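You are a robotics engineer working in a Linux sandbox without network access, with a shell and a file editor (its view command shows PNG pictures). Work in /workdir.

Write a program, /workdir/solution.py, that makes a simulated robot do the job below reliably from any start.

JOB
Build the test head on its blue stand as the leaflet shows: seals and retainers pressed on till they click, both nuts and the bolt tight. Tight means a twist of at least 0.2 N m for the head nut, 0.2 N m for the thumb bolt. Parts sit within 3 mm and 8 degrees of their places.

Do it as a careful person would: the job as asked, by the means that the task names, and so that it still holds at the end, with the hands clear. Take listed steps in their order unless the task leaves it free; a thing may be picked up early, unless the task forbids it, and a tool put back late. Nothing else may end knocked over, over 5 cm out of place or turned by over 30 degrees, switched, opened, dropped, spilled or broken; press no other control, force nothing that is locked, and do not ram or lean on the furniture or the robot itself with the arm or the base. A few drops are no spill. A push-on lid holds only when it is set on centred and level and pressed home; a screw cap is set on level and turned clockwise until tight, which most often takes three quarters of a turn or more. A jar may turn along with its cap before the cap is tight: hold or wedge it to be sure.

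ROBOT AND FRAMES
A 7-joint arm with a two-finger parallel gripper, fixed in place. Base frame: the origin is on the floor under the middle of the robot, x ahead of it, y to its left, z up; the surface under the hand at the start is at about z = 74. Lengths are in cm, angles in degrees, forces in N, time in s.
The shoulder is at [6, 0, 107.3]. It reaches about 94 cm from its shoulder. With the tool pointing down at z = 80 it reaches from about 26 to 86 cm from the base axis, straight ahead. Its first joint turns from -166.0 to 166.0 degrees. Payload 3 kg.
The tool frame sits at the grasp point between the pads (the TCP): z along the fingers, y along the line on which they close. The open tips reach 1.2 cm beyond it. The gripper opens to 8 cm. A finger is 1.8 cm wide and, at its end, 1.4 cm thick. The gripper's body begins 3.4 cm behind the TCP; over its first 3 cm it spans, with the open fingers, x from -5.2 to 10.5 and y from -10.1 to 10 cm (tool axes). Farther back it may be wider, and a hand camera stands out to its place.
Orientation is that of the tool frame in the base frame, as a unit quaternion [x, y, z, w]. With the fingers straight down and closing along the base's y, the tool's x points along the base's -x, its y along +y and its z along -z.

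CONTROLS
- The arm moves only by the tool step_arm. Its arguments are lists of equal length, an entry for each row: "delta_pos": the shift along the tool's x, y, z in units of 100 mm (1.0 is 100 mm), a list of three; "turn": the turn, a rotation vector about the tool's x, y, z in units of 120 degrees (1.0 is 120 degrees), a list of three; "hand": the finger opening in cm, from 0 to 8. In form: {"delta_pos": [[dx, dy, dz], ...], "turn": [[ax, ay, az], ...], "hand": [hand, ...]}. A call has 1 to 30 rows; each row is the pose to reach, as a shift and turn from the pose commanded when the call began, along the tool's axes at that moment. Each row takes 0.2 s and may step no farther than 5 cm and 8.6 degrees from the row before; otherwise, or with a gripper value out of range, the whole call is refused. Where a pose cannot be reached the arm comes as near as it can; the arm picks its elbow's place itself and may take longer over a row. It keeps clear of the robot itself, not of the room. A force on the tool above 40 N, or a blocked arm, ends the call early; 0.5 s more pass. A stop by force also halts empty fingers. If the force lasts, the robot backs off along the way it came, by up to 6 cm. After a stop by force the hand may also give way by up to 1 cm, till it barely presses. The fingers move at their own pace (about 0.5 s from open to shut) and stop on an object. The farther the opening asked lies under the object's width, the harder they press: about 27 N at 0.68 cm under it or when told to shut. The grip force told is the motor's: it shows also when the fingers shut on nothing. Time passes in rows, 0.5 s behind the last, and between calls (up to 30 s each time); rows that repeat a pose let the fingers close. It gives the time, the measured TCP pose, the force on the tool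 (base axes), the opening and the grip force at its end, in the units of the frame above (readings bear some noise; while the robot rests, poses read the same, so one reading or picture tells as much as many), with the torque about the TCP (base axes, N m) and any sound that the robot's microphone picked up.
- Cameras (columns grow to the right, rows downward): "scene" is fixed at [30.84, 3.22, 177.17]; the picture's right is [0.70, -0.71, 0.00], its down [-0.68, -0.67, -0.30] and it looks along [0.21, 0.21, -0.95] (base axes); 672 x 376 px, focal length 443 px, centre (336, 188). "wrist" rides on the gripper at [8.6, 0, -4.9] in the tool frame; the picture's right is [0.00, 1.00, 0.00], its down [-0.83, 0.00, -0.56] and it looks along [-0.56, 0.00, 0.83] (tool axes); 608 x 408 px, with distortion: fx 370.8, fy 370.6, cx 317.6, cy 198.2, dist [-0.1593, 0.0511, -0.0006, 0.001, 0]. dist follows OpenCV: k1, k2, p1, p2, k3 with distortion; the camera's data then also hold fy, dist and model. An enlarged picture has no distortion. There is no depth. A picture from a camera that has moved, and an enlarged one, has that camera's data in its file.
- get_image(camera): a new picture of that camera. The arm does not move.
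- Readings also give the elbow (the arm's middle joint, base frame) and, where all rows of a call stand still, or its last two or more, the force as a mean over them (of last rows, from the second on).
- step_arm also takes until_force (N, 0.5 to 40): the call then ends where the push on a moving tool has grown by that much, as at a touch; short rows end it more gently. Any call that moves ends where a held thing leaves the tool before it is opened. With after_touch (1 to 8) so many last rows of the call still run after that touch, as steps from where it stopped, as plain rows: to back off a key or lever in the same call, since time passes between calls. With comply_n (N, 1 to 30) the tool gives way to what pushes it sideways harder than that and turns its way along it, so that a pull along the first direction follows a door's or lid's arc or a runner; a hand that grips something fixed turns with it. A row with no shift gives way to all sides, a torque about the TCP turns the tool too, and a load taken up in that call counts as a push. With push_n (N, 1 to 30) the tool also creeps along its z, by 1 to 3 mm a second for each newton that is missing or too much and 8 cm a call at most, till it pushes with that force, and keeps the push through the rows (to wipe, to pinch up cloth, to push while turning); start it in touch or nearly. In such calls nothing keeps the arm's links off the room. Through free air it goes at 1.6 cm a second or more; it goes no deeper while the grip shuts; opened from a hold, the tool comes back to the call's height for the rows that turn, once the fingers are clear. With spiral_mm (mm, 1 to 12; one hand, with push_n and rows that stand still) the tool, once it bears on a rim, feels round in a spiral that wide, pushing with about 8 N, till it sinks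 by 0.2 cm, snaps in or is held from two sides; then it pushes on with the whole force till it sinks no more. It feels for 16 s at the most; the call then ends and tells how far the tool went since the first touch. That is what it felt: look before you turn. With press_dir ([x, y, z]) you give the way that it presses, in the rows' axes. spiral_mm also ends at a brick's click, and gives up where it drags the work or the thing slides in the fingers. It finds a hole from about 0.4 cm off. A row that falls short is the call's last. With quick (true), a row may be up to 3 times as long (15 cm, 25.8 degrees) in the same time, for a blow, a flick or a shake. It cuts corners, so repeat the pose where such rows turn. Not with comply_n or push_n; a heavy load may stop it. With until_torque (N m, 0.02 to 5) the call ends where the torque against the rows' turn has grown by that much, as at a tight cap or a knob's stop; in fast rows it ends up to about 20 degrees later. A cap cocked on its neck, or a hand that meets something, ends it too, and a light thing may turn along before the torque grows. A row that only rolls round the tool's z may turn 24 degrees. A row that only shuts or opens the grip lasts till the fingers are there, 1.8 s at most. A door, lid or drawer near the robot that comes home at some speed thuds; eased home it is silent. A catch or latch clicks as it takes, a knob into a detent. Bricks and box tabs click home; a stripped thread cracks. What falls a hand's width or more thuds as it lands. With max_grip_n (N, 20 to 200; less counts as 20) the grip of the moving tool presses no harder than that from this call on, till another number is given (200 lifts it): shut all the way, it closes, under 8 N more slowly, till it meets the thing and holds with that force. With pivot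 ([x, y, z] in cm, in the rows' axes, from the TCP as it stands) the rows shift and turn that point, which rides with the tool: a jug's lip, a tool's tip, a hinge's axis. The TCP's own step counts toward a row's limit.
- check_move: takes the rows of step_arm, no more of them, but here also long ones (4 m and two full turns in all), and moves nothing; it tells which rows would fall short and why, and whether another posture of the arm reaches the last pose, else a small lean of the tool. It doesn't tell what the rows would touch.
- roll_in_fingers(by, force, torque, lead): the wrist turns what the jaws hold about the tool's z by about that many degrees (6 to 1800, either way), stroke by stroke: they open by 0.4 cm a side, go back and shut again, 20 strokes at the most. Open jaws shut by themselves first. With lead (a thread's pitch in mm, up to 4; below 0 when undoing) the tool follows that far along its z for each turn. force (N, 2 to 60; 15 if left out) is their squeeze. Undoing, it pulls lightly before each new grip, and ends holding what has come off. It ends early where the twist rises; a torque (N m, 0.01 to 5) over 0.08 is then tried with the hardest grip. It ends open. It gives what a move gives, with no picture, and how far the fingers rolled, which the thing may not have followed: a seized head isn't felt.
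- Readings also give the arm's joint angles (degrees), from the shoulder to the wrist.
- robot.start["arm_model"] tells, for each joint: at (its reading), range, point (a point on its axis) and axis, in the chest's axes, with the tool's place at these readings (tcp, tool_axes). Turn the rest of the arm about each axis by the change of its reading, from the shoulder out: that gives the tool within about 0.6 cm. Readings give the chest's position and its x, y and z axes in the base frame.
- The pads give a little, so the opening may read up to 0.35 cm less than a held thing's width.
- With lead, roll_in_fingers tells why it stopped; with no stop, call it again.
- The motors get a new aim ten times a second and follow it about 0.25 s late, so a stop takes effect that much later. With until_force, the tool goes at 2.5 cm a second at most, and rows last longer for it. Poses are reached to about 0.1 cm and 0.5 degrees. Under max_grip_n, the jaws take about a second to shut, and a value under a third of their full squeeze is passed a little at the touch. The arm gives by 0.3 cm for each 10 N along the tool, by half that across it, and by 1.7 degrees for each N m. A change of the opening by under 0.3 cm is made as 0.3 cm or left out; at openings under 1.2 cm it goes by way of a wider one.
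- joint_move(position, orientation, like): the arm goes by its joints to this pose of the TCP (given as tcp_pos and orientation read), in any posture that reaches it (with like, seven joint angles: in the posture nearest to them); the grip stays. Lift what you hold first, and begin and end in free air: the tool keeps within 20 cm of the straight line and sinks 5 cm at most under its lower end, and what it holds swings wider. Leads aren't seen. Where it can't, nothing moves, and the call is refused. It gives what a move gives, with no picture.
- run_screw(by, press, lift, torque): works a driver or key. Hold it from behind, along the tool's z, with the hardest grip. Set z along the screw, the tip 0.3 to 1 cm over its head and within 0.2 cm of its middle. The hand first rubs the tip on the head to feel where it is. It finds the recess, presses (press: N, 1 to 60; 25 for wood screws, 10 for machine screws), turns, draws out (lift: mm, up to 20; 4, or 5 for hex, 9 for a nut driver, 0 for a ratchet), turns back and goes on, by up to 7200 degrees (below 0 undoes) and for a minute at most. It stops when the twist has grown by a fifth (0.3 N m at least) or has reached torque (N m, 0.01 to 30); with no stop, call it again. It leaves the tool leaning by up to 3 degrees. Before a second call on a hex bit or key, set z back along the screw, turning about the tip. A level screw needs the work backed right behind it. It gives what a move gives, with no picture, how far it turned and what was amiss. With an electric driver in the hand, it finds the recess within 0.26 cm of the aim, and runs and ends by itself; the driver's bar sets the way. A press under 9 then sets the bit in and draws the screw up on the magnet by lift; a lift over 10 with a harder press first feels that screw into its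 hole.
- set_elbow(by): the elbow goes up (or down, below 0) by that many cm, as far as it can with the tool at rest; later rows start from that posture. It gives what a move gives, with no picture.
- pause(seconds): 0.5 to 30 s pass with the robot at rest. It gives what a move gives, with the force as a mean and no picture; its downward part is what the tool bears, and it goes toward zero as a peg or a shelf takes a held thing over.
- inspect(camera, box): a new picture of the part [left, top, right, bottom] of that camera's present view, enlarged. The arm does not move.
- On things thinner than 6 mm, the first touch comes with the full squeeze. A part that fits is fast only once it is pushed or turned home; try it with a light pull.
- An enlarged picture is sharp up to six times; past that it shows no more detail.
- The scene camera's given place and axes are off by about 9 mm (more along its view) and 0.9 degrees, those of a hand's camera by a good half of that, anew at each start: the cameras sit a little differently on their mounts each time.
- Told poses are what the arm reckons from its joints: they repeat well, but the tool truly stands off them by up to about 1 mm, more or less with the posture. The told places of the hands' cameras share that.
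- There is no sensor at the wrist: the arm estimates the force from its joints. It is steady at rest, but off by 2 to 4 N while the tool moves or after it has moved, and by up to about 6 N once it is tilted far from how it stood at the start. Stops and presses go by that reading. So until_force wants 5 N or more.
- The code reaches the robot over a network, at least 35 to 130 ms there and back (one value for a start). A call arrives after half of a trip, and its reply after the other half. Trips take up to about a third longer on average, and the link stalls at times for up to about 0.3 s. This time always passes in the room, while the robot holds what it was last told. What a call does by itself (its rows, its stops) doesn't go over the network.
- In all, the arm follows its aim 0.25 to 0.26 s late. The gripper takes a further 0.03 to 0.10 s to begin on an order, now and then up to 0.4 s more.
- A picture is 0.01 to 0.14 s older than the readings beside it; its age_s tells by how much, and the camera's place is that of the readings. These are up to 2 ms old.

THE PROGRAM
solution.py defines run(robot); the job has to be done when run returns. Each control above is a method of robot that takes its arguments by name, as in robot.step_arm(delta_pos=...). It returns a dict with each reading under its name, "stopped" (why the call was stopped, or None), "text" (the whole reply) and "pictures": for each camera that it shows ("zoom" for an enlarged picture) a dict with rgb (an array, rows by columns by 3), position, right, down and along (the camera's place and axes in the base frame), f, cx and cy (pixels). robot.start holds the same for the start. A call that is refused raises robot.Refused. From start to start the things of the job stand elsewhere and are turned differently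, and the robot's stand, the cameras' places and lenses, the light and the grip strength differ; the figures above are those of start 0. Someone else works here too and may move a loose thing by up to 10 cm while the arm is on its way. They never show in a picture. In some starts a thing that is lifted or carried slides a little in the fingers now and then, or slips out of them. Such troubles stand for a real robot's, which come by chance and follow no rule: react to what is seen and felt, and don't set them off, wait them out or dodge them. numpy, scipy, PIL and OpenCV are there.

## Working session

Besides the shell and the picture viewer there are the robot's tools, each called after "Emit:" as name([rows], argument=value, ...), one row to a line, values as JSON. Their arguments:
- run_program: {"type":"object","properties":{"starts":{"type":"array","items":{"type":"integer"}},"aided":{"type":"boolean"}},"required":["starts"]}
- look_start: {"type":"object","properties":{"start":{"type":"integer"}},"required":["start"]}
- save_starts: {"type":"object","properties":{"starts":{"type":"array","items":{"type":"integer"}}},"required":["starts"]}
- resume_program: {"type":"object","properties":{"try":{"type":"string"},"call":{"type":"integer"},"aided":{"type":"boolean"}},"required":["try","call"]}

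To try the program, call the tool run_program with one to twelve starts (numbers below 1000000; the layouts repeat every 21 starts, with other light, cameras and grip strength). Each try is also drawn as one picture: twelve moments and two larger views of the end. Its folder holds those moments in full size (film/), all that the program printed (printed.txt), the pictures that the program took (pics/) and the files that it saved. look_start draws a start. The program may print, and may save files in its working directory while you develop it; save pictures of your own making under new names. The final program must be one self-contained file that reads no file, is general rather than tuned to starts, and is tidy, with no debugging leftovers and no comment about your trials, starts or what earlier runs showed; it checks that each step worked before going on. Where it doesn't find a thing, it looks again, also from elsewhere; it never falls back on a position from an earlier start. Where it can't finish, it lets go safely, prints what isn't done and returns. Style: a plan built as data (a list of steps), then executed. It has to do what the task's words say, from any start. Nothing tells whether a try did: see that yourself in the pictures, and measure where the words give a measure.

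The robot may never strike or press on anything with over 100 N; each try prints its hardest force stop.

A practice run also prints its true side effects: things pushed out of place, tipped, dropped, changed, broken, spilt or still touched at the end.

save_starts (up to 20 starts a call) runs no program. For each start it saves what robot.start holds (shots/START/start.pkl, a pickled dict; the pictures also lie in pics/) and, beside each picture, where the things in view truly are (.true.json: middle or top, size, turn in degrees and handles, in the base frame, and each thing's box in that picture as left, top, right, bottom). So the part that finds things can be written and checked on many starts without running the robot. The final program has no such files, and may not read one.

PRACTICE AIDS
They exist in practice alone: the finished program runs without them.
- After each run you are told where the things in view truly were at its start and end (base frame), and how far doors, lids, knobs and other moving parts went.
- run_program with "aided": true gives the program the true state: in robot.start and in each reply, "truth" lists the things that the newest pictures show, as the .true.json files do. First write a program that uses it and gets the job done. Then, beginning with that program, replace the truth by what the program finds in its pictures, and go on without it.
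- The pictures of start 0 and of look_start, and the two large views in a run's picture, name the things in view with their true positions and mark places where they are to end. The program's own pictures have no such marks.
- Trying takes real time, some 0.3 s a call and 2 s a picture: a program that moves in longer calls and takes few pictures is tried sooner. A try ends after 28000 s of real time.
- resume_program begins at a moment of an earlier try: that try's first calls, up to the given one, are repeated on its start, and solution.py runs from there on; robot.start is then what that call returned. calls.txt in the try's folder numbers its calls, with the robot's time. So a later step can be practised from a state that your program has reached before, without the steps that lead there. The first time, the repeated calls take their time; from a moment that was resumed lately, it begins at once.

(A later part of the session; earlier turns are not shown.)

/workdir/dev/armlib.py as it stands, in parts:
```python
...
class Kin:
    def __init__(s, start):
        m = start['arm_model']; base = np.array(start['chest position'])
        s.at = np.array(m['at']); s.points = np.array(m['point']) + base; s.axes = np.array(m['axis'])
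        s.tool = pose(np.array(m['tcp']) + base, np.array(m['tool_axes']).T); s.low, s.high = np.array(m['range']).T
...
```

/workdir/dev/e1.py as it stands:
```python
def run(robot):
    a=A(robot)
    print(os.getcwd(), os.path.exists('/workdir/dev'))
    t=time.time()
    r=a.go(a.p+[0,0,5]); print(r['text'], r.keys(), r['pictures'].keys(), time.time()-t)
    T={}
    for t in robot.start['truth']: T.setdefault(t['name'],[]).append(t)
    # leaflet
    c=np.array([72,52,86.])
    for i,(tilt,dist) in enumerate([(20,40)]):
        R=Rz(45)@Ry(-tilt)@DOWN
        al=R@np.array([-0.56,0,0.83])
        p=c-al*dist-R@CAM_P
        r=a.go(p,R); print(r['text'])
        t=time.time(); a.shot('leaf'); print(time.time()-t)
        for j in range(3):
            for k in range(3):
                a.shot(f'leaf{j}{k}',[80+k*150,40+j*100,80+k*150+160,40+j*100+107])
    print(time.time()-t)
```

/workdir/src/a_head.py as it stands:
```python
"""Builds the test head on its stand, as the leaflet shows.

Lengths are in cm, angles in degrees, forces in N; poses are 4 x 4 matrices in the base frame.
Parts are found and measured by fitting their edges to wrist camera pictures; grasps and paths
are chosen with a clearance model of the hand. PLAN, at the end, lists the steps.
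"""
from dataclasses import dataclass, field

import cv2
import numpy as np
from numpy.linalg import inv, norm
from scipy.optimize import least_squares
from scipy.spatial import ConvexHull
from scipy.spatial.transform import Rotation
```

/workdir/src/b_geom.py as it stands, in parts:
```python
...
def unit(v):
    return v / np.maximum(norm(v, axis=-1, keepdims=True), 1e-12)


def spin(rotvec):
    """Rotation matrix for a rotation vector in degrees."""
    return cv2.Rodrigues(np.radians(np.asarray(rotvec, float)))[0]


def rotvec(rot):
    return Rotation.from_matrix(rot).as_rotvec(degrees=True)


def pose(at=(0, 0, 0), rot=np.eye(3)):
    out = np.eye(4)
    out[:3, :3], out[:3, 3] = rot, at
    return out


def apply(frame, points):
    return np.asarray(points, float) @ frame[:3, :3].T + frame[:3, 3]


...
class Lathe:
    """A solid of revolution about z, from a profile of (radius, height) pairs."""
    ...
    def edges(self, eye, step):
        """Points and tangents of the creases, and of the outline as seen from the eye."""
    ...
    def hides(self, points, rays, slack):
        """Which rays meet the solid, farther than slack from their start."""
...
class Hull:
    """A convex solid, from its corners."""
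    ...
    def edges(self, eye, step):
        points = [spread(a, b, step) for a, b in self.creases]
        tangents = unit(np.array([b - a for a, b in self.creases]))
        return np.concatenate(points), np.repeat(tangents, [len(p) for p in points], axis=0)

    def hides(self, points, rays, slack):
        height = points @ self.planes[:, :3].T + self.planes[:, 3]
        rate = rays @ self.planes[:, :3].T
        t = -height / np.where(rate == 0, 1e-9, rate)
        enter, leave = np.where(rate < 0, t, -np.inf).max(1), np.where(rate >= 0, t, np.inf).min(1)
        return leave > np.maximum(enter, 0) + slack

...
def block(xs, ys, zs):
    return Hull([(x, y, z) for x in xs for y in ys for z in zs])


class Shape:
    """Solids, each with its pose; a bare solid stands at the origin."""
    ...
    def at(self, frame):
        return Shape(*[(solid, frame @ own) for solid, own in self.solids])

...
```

View /tmp/a.png

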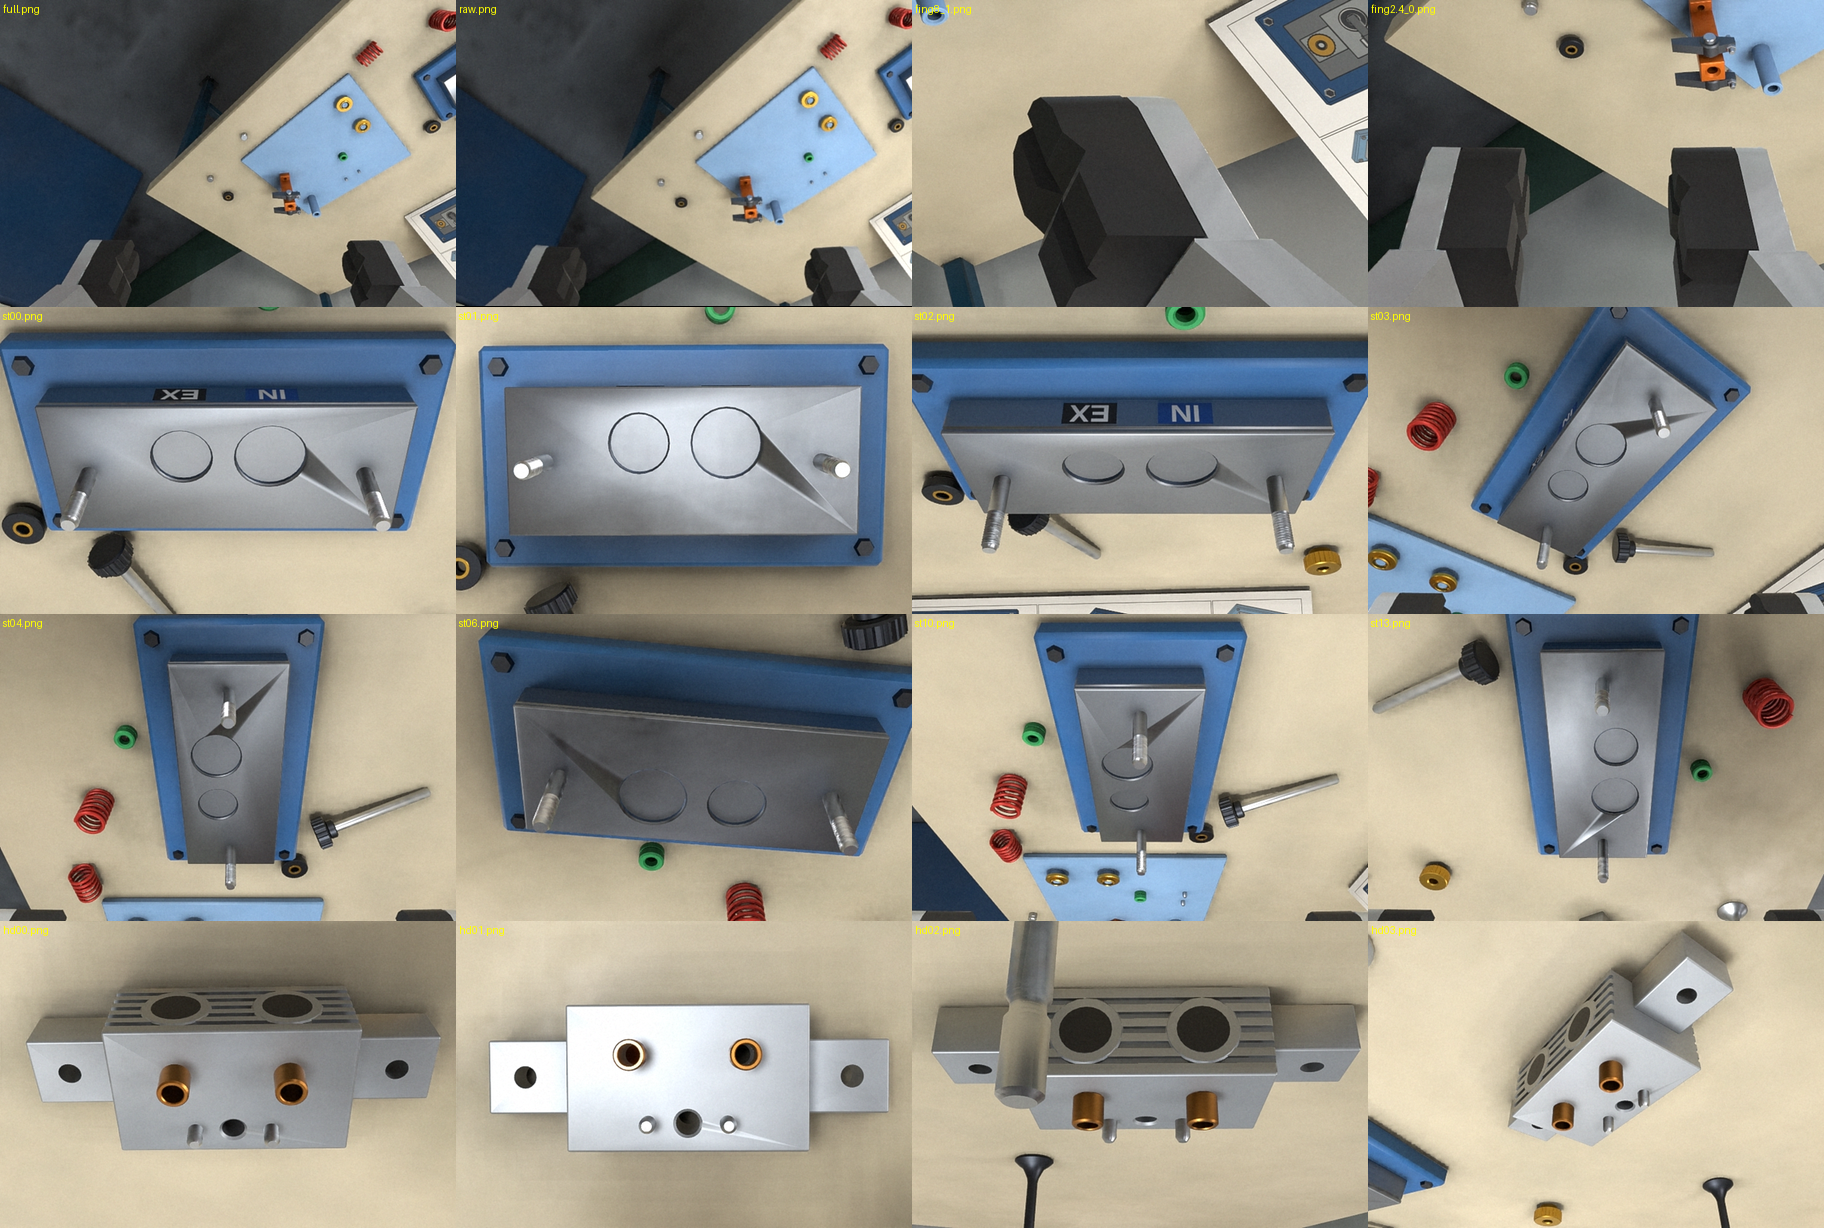

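```bash
cd /workdir; cat > src/d_view.py <<'EOF'

# ---------------------------------------------------------------- fitting shapes to pictures

def nudged(frame, step):
    """The pose shifted by step[:3] and turned about its own origin by step[3:] (radians)."""
    return pose(frame[:3, 3] + step[:3], spin(np.degrees(step[3:])) @ frame[:3, :3])


def offset(frame, base):
    """The step that nudges base onto frame."""
    return np.r_[frame[:3, 3] - base[:3, 3], np.radians(rotvec(frame[:3, :3] @ base[:3, :3].T))]


def stiffness(shift, turn, axes=np.eye(3)):
    """Weight of a pose known to within shift (cm) and turn (degrees) along the given axes."""
    sigma = np.r_[np.broadcast_to(shift, 3), np.radians(np.broadcast_to(turn, 3))]
    both = np.kron(np.eye(2), axes)
    return both @ np.diag(sigma ** -2.0) @ both.T


@dataclass
class Fit:
    pose: np.ndarray
    score: float = 0.0      # how much of the shape's edges the picture shows, 0 to 1
    weight: np.ndarray = field(default_factory=lambda: np.zeros((6, 6)))


class View:
    """A picture without distortion, and the pose of the camera that took it."""

    def __init__(self, picture, frame, screen=Shape()):
        self.rgb, self.f = picture['rgb'], picture['f']
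        self.centre = np.array([picture['cx'], picture['cy']]) - 0.5
        self.size = np.array(self.rgb.shape[1::-1])
        self.frame, self.eye = frame, frame[:3, 3]
        self.screen = screen    # what may stand between the camera and the things looked for
        self.tone = cv2.GaussianBlur(np.log(self.rgb.astype(np.float32) + 20), (0, 0), 0.9)

    def project(self, points):
        seen = apply(inv(self.frame), points)
        return self.centre + self.f * seen[..., :2] / np.maximum(seen[..., 2:], 0.5)

    def holds(self, pixels, border=2):
        return ((pixels > border) & (pixels < self.size - 1 - border)).all(-1)

    def pixel_size(self, point):
        return max(1.0, (point - self.eye) @ self.frame[:3, 2]) / self.f

    def on_level(self, pixels, height):
        """Where the rays through these pixels meet a level plane."""
        flat = (np.asarray(pixels) - self.centre) / self.f
        rays = np.concatenate([flat, np.ones_like(flat[..., :1])], -1) @ self.frame[:3, :3].T
        return self.eye + rays * (height - self.eye[2]) / np.minimum(rays[..., 2:], -1e-3)

    def outline(self, shape, frame, spacing):
        """The shape's visible edge points, with their pixels and their normals in the picture."""
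        points, tangents = shape.at(frame).edges(self.eye, spacing * self.pixel_size(frame[:3, 3]))
        pixels = self.project(points)
        along = self.project(points + 0.01 * tangents) - pixels
        keep = self.holds(pixels) & (norm(along, axis=1) > 0.002 / self.pixel_size(frame[:3, 3]))
        keep[keep] = ~self.screen.hides(points[keep], self.eye)
        return points[keep], pixels[keep], unit(along[keep]) @ [[0, 1], [-1, 0]]

    def crossings(self, pixels, normals, reach):
        """The strongest edges across each point: their distances in pixels, their weights 0 to 1."""
        steps = np.arange(-reach - 2, reach + 3)
        line = pixels[:, None] + normals[:, None] * steps[:, None]
        sideways = (normals @ [[0, 1], [-1, 0]])[:, None]
        tones = sum(cv2.remap(self.tone, (line + s * sideways).astype(np.float32), None, cv2.INTER_LINEAR,
                              borderMode=cv2.BORDER_REPLICATE) for s in (-1.5, 0, 1.5)) / 3
        slope = norm(tones[:, 2:] - tones[:, :-2], axis=2) / 2
        left, middle, right = slope[:, :-2], slope[:, 1:-1], slope[:, 2:]
        strength = np.where((middle >= left) & (middle > right), middle, 0)
        where = steps[2:-2] + 0.5 * (right - left) / np.maximum(2 * middle - left - right, 1e-6)
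        best = np.argsort(-strength, axis=1)[:, :6]
        strength = np.take_along_axis(strength, best, 1)
        return np.take_along_axis(where, best, 1), strength ** 2 / (strength ** 2 + 0.025 ** 2)

    def slopes(self, points, pixels, normals, origin):
        """How far each edge point moves along its normal, for each way of nudging the pose."""
        depth = (points - self.eye) @ self.frame[:3, 2]
        across = np.c_[normals * self.f, -((pixels - self.centre) * normals).sum(1)] / depth[:, None]
        across = across @ self.frame[:3, :3].T
        return np.c_[across, np.cross(points - origin, across)]

    def fit(self, shape, start, hold, prior=None, reach=0.15):
        """Draws the shape onto the picture's edges from up to reach (cm) away; hold ties it to prior."""
        prior = start if prior is None else prior
        result = Fit(start)
        first = np.clip(reach / self.pixel_size(start[:3, 3]), 3, 40)
        for span in (first, max(3, first / 2.5), 3):
            points, pixels, normals = self.outline(shape, result.pose, 4)
            if len(points) < 12:
                return Fit(result.pose)
            where, weights = self.crossings(pixels, normals, int(span) + 1)
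            slopes = self.slopes(points, pixels, normals, result.pose[:3, 3])
            away, step = offset(result.pose, prior), np.zeros(6)
            trust = min(1.0, 60 / len(points))
            for blur in np.geomspace(span / 2, max(0.9, span / 6), 8):
                shares = weights * np.exp(-0.5 * ((where - (slopes @ step)[:, None]) / blur) ** 2)
                support = shares.max(1)
                shares /= shares.sum(1, keepdims=True) + 0.15
                weight = (slopes.T * shares.sum(1)) @ slopes * trust
                step = np.linalg.solve(weight + hold, slopes.T @ (shares * where).sum(1) * trust - hold @ away)
            result = Fit(nudged(result.pose, step), support.mean(), weight)
        return result

EOF
cat > dev/off.py <<'EOF'
import sys, glob, pickle, time
from PIL import Image
for f in ['src/a_head.py','src/b_geom.py','src/d_view.py']: exec(open('/workdir/'+f).read())
np.set_printoptions(precision=3,suppress=True,linewidth=170)
MOUNT = pose((8.65, 0, -4.9), spin(Y * -34.2) @ spin(Z * 90))
def load(n):
    n=n[:-4] if n.endswith(('.pkl','.png')) else n
    d=pickle.load(open(n+'.pkl','rb')); d['rgb']=np.array(Image.open(n+'.png').convert('RGB'))
    U,_,V=np.linalg.svd(np.c_[d['right'],d['down'],d['along']]); d['told']=pose(d['position'],U@V); return d
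def draw(v,shape,T,up=2,im=None,col=(255,0,255),spacing=3):
    if im is None: im=cv2.resize(v.rgb,None,fx=up,fy=up,interpolation=cv2.INTER_CUBIC)
    _,px,_=v.outline(shape,T,spacing)
    for u,w in ((px+.5)*up-.5).round().astype(int): im[w:w+1,u:u+1]=col; im[max(0,w-1):w+1,max(0,u-1):u+1]=col
    return im
def sheet(ims,out='/tmp/a.png',cols=2,scale=1):
    h=max(i.shape[0] for i in ims); w=max(i.shape[1] for i in ims)
    W=np.zeros((h*((len(ims)+cols-1)//cols),w*cols,3),np.uint8)
    for k,i in enumerate(ims): W[k//cols*h:k//cols*h+i.shape[0],k%cols*w:k%cols*w+i.shape[1]]=i
    if scale!=1: W=cv2.resize(W,None,fx=scale,fy=scale,interpolation=cv2.INTER_AREA)
    Image.fromarray(W).save(out)
def rect(v,T,ex,ey,xr,yr,ppc=50,grid=1.):
    xs=np.arange(xr[0],xr[1],1/ppc); ys=np.arange(yr[1],yr[0],-1/ppc)
    P=apply(T,xs[None,:,None]*np.array(ex)+ys[:,None,None]*np.array(ey))
    im=cv2.remap(v.rgb,v.project(P).astype(np.float32),None,cv2.INTER_CUBIC); ov=im.copy()
    for x in np.arange(np.ceil(xr[0]/grid)*grid,xr[1],grid):
        u=int(round((x-xr[0])*ppc)); cv2.line(ov,(u,0),(u,im.shape[0]),(255,0,255),1); cv2.putText(im,f'{x:.3g}',(u+2,10),0,.35,(255,255,0))
    for y in np.arange(np.ceil(yr[0]/grid)*grid,yr[1],grid):
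        w=int(round((yr[1]-y)*ppc)); cv2.line(ov,(0,w),(im.shape[1],w),(255,0,255),1); cv2.putText(im,f'{y:.3g}',(2,w-2),0,.35,(255,255,0))
    return cv2.addWeighted(im,.75,ov,.25,0)
def triang(ds,pxs,C=np.eye(4)):
    A=np.zeros((3,3));b=np.zeros(3);rs=[]
    for d,p in zip(ds,pxs):
        F=d['told']@C; r=unit(F[:3,:3]@[(p[0]+.5-d['cx'])/d['f'],(p[1]+.5-d['cy'])/d['f'],1]); M=np.eye(3)-np.outer(r,r); A+=M; b+=M@F[:3,3]
    return np.linalg.solve(A,b)
def bundle(make,par,free,ds,T0,C,fitC=False,reach=(.3,.15,.08,.05,.04),sig=(.03,.03),hold=None,verbose=True,psig=.3,screen=None):
    """shape parameters, common pose, camera correction and per-view errors"""
    par=dict(par); T=T0.copy(); E=[np.eye(4) for d in ds]; C=C.copy(); par0=dict(par); Tp=T0.copy()
    hold=stiffness(1,(0.01,0.01,5)) if hold is None else hold
    vs=[View(d,np.eye(4)) for d in ds]
    for rc in reach:
        sh=make(par); n=len(free)+12+6*len(ds); obs=[]
        alts=[make({**par,k:par[k]+1e-3}) for k in free]
        from scipy.spatial import cKDTree
        for i,(d,v) in enumerate(zip(ds,vs)):
            v.frame=d['told']@C; v.eye=v.frame[:3,3]
            if screen: v.screen=screen(d,C)
            Ti=nudged(T,offset(E[i],np.eye(4)))
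            P,px,nm=v.outline(sh,Ti,4)
            if len(P)<5: continue
            span=max(3,rc/v.pixel_size(T[:3,3])); wh,w=v.crossings(px,nm,int(span)+1)
            S=v.slopes(P,px,nm,T[:3,3]); J=np.zeros((len(P),n)); step=4*v.pixel_size(Ti[:3,3])
            for k,al in enumerate(alts):
                Q=np.concatenate([apply(o,s.edges(apply(inv(o),v.eye),step)[0]) for s,o in al.at(Ti).solids])
                dist,idx=cKDTree(Q).query(P); J[:,k]=np.where(dist<.01,((Q[idx]-P)*S[:,:3]).sum(1)/1e-3,0)
            m=len(free); J[:,m:m+6]=S; J[:,m+12+6*i:m+18+6*i]=S
            Sc=v.slopes(P,px,nm,v.eye); R=v.frame[:3,:3]
            J[:,m+6:m+9]=-Sc[:,:3]@R; J[:,m+9:m+12]=-Sc[:,3:]@R
            obs.append((J,wh,w,span))
        m=len(free); H0=np.zeros((n,n)); a=np.zeros(n)
        H0[:m,:m]=np.eye(m)/psig**2; a[:m]=[par[k]-par0[k] for k in free]
        H0[m:m+6,m:m+6]=hold; a[m:m+6]=offset(T,Tp)
        H0[m+6:m+12,m+6:m+12]=stiffness(1,1) if fitC else stiffness(1e-5,1e-5)
        for i in range(len(ds)):
            s=slice(m+12+6*i,m+18+6*i); H0[s,s]=stiffness(*sig); a[s]=offset(E[i],np.eye(4))
        x=np.zeros(n)
        for t in np.linspace(0,1,8):
            H=H0.copy(); g=-H0@a; sc=[]
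            for J,wh,w,span in obs:
                bl=(span/2)**(1-t)*max(.9,span/5)**t
                r=w*np.exp(-.5*((wh-(J@x)[:,None])/bl)**2); sc.append(r.max(1).mean()); r/=r.sum(1,keepdims=True)+.15
                H+=(J.T*r.sum(1))@J*.3; g+=J.T@(r*wh).sum(1)*.3
            x=np.linalg.solve(H,g)
        for k,kk in enumerate(free): par[kk]+=x[k]
        T=nudged(T,x[m:m+6]); C=C@nudged(np.eye(4),x[m+6:m+12])
        E=[nudged(E[i],x[m+12+6*i:m+18+6*i]) for i in range(len(ds))]
    sd=np.sqrt(np.diag(inv(H)))
    if verbose:
        print({k:f'{par[k]:.3f}~{s:.3f}' for k,s in zip(free,sd)}); print('T',T[:3,3],rotvec(T[:3,:3]),'C',C[:3,3],rotvec(C[:3,:3]),sd[m:m+12]); print('score',np.array(sc))
        print('E',np.array([e[:3,3] for e in E]).T)
    for d,v in zip(ds,vs): v.frame=d['told']@C; v.eye=v.frame[:3,3]
    return par,T,C,[(v,nudged(T,offset(e,np.eye(4)))) for v,e in zip(vs,E)]
def hexa(r,z0,z1,turn=0): 
    a=np.radians(turn+np.arange(6)*60); return Hull([(r*np.cos(t),r*np.sin(t),z) for t in a for z in (z0,z1)])
EOF
cat > dev/m1.py <<'EOF'
exec(open('/workdir/dev/off.py').read())
ds=[load(f) for f in sorted(glob.glob('/workdir/runs/008_start2/st??.pkl'))]
print(np.mean([inv(d['T'])@d['told'] for d in ds],0)); print(np.std([inv(d['T'])@d['told'] for d in ds],0)); print(MOUNT)
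s=1/.75
def P(k,u,v): return ((u-456*(k%4))*s,(v-306*(k//4))*s)
for nm,a,b,c in [('stud top',P(4,68,524),P(5,521,470),P(6,989,548)),('plate corner',P(4,37,405),P(5,505,387),P(6,943,432)),('hex',P(4,22,367),P(5,499,367),P(6,921,384)),('pocket',P(4,181,456),P(5,639,442),P(6,1093,468))]:
    print(nm,triang(ds[:3],[a,b,c]))
EOF
python3 dev/m1.py
```

```text
[[ 0.001 -0.827 -0.563  8.608]
 [ 1.     0.001  0.     0.005]
 [ 0.    -0.563  0.827 -4.901]
 [ 0.     0.     0.     1.   ]]
[[0.001 0.001 0.002 0.039]
 [0.    0.001 0.002 0.038]
 [0.002 0.002 0.001 0.02 ]
 [0.    0.    0.    0.   ]]
[[ 0.    -0.827 -0.562  8.65 ]
 [ 1.     0.     0.     0.   ]
 [ 0.    -0.562  0.827 -4.9  ]
 [ 0.     0.     0.     1.   ]]
stud top [59.826 22.299 81.497]
plate corner [58.531 18.438 77.638]
hex [58.44  16.965 75.85 ]
pocket [55.875 24.851 77.729]
```

```bash
cd /workdir; cat > dev/m1.py <<'EOF'
exec(open('/workdir/dev/off.py').read())
ds=[load(f) for f in sorted(glob.glob('/workdir/runs/008_start2/st??.pkl'))]
def make(p):
    S=[block((-p['bx'],p['bx']),(-p['by'],p['by']),(0,p['bz'])), block((-p['px'],p['px']),(-p['py'],p['py']),(p['bz'],p['pz']))]
    for sx in (-1,1):
        S.append((Lathe((p['sr'],p['pz']),(p['sr'],p['sz']-.1),(p['st'],p['sz']),(0,p['sz'])),pose((sx*p['sx'],0,0))))
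        r=p['r1'] if sx<0 else p['r2']
        S.append((Lathe((r,p['pz']),(r-.01,p['pz'])),pose((sx*p['vx'],p['vy'],0))))
        for sy in (-1,1): S.append((hexa(p['hr'],p['bz'],p['hz']),pose((sx*p['hx'],sy*p['hy'],0))))
    return Shape(*S)
par=dict(bx=10.7,by=5.9,bz=1.3,px=8.6,py=3.6,pz=3.5,sr=.4,sz=7.4,st=.3,sx=6.6,r1=1.75,r2=1.5,vx=2.2,vy=-.9,hr=.5,hz=1.7,hx=9.6,hy=4.8)
T=pose((55.1,27.05,74),spin(Z*-45))
vs=[View(d,d['told']) for d in ds]
sheet([draw(vs[i],make(par),T,1) for i in (0,1,2,4,6,13)],cols=3)
EOF
python3 dev/m1.py
```

```text
(no output)
```

View /tmp/a.png

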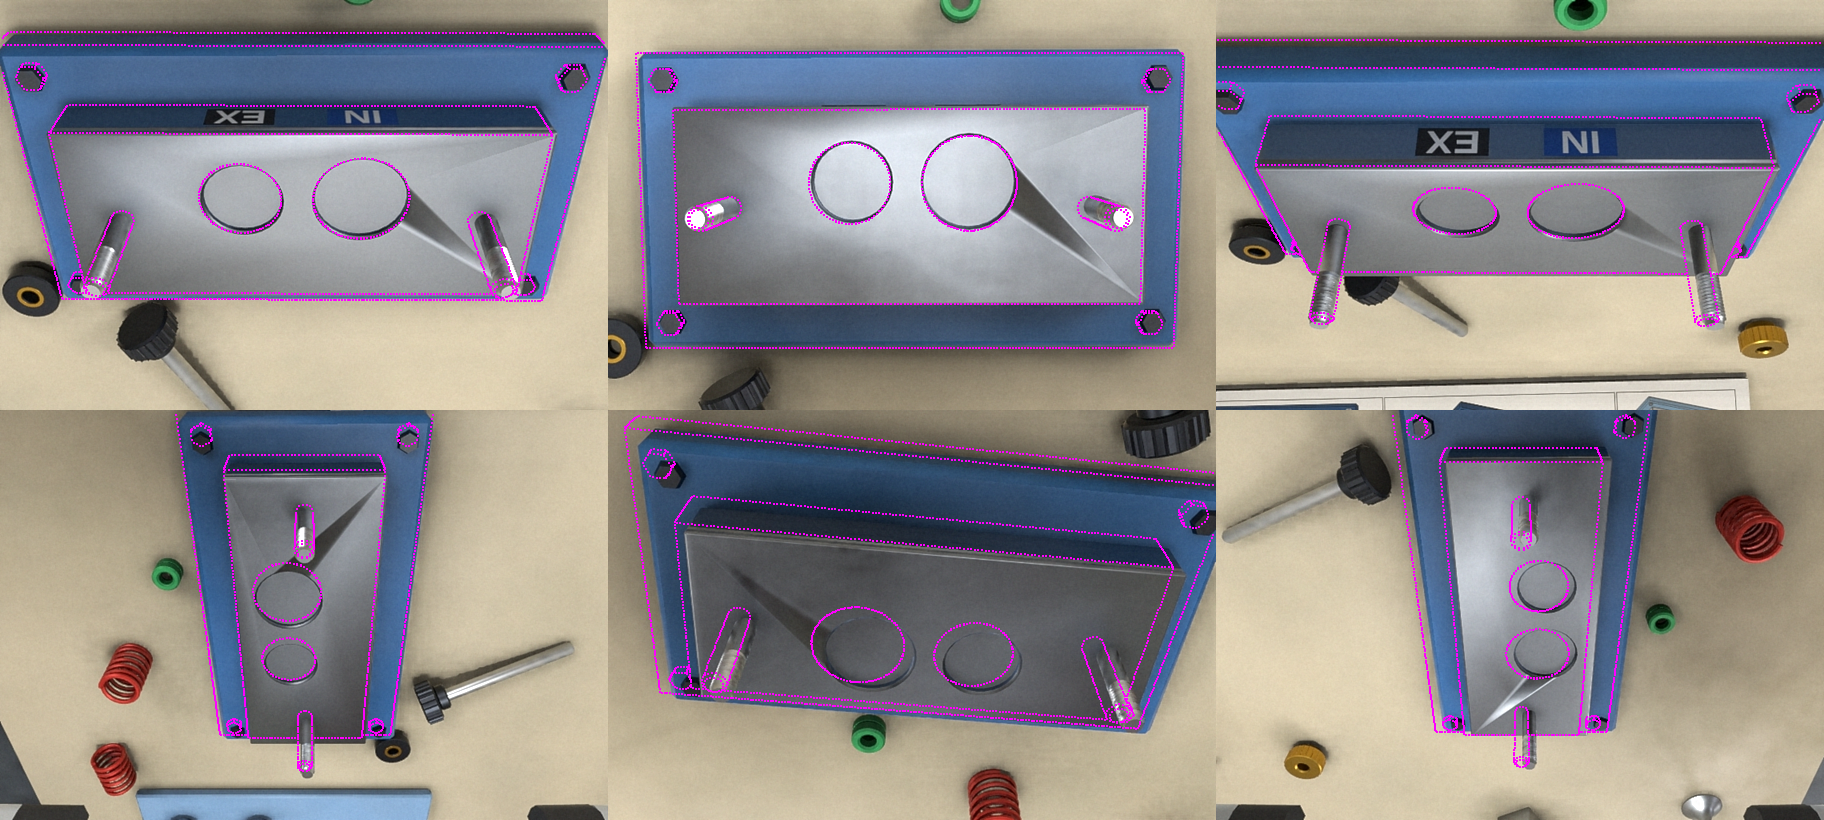

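```bash
cd /workdir; cat > dev/m1.py <<'EOF'
exec(open('/workdir/dev/off.py').read())
ds=[load(f) for f in sorted(glob.glob('/workdir/runs/008_start2/st??.pkl'))]
def make(p):
    c=p['c']; bx,by,bz=p['bx'],p['by'],p['bz']
    base=Hull([(sx*x,sy*y,z) for sx in(-1,1) for sy in (-1,1) for x,y,z in [(bx,by-c,0),(bx-c,by,0),(bx,by-c,bz-c),(bx-c,by,bz-c),(bx-c,by-c,bz)]])
    S=[base, block((-p['px'],p['px']),(-p['py'],p['py']),(p['bz'],p['pz']))]
    for sx in (-1,1):
        S.append((Lathe((p['sr'],p['pz']),(p['sr'],p['sz']-.1),(p['st'],p['sz']),(0,p['sz'])),pose((sx*p['sx'],0,0))))
        r=p['r1'] if sx<0 else p['r2']
        S.append((Lathe((r,p['pz']),(r-.01,p['pz'])),pose((sx*p['vx'],p['vy'],0))))
        for sy in (-1,1): S.append((hexa(p['hr'],p['bz'],p['hz']),pose((sx*p['hx'],sy*p['hy'],0))))
    return Shape(*S)
par=dict(c=.2,bx=10.7,by=5.9,bz=1.3,px=8.6,py=3.6,pz=3.5,sr=.4,sz=7.4,st=.3,sx=6.6,r1=1.75,r2=1.5,vx=2.2,vy=-.9,hr=.5,hz=1.7,hx=9.6,hy=4.8)
T=pose((55.1,27.05,74),spin(Z*-45))
t=time.time()
par,T,C,V=bundle(make,par,[],ds,T,np.eye(4),True,reach=(1,.6,.4),hold=stiffness((1,1,.01),(.01,.01,5)))
par,T,C,V=bundle(make,par,list(par),ds,T,C,True,reach=(.4,.3,.2,.15,.1,.1),hold=stiffness((1,1,.01),(.01,.01,5)))
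print(time.time()-t)
pickle.dump((par,T,C),open('/workdir/dev/cal2.pkl','wb'))
sheet([draw(V[i][0],make(par),V[i][1],1.5) for i in (0,1,2,4)],cols=2)
EOF
python3 dev/m1.py
```

```text
{}
T [55.114 26.793 74.017] [ -0.021  -0.013 -45.034] C [ 0.092 -0.123  0.098] [ 0.068 -0.67   0.237] [0.008 0.008 0.01  0.    0.    0.001 0.019 0.013 0.011 0.    0.001 0.001]
score [0.786 0.824 0.724 0.726 0.747 0.732 0.76  0.798 0.741 0.809 0.724 0.804 0.757 0.815 0.748 0.808 0.805]
E [[-0.026 -0.025 -0.028  0.01  -0.    -0.002  0.016  0.02  -0.025 -0.035  0.067  0.001  0.014  0.009 -0.057  0.044  0.017]
 [-0.032 -0.054  0.049  0.049  0.01  -0.045  0.017  0.065 -0.03   0.015 -0.053  0.012 -0.004  0.011  0.039 -0.041 -0.007]
 [ 0.047  0.006  0.062  0.025  0.015  0.001  0.05   0.093 -0.004  0.003  0.097  0.042  0.005 -0.006 -0.029 -0.041 -0.216]]
{'c': '0.283~0.002', 'bx': '10.516~0.014', 'by': '5.809~0.008', 'bz': '1.329~0.007', 'px': '8.478~0.011', 'py': '3.565~0.005', 'pz': '3.323~0.008', 'sr': '0.388~0.002', 'sz': '7.141~0.013', 'st': '0.301~0.005', 'sx': '6.616~0.009', 'r1': '1.748~0.003', 'r2': '1.495~0.001', 'vx': '2.106~0.003', 'vy': '-0.898~0.003', 'hr': '0.491~0.003', 'hz': '1.607~0.010', 'hx': '9.417~0.013', 'hy': '4.705~0.007'}
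T [55.117 26.812 74.043] [ -0.047  -0.033 -45.017] C [ 0.088 -0.324  0.659] [-0.254 -0.662  0.221] [0.008 0.008 0.01  0.    0.    0.001 0.02  0.014 0.04  0.    0.001 0.001]
score [0.775 0.793 0.665 0.699 0.732 0.743 0.698 0.774 0.748 0.779 0.682 0.801 0.786 0.797 0.743 0.765 0.793]
E [[ 0.004 -0.057  0.022  0.     0.009 -0.002 -0.013  0.046 -0.017 -0.052  0.062  0.027 -0.007 -0.008 -0.079  0.058  0.008]
 [-0.003 -0.092  0.099  0.028 -0.006 -0.018 -0.005  0.087 -0.01   0.018 -0.053  0.008 -0.004  0.004  0.042 -0.07  -0.024]
 [-0.008  0.004  0.027  0.026  0.004  0.044  0.023  0.032  0.031  0.043  0.091  0.005  0.005 -0.018 -0.021  0.002 -0.056]]
13.950267314910889
```

View /tmp/a.png

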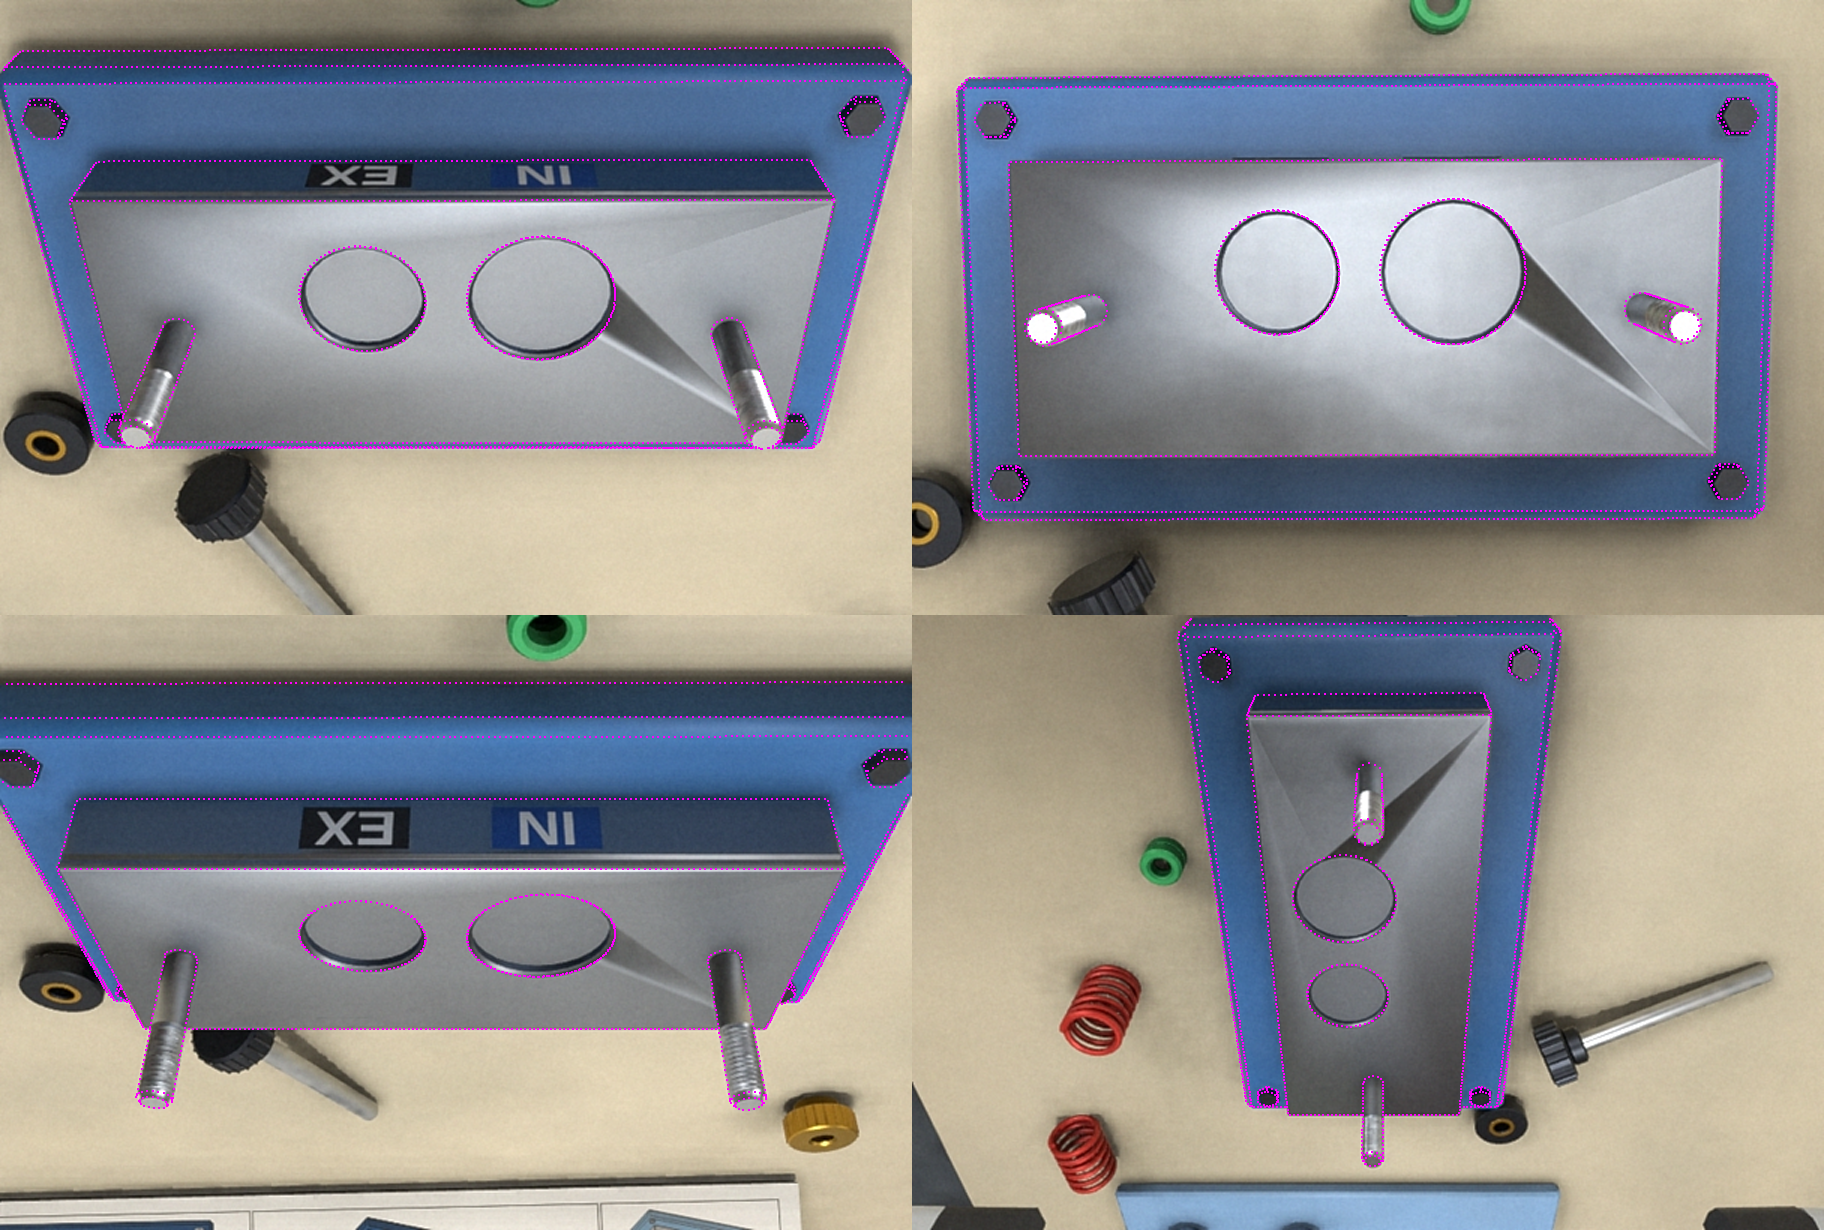

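```bash
cd /workdir; cat > dev/m2.py <<'EOF'
exec(open('/workdir/dev/off.py').read())
_,_,C=pickle.load(open('/workdir/dev/cal2.pkl','rb'))
MOUNT = pose((8.6, 0, -4.9), spin(Y * -34.25) @ spin(Z * 90))
ims=[]
for n,y in [('fing8_-1',-4),('fing8_1',4),('fing5_-1',-2.5),('fing5_1',2.5),('fing2.4_0',-1.2),('fing2.4_0',1.2)]:
    d=load('/workdir/runs/008_start2/'+n); v=View(d,MOUNT@C)
    ims.append(rect(v,pose((.88,y,0)),Y*np.sign(y),Z,(-1,2.4),(-1.4,1.6),170,.5))
sheet(ims,cols=3)
EOF
python3 dev/m2.py
```

```text
(no output)
```

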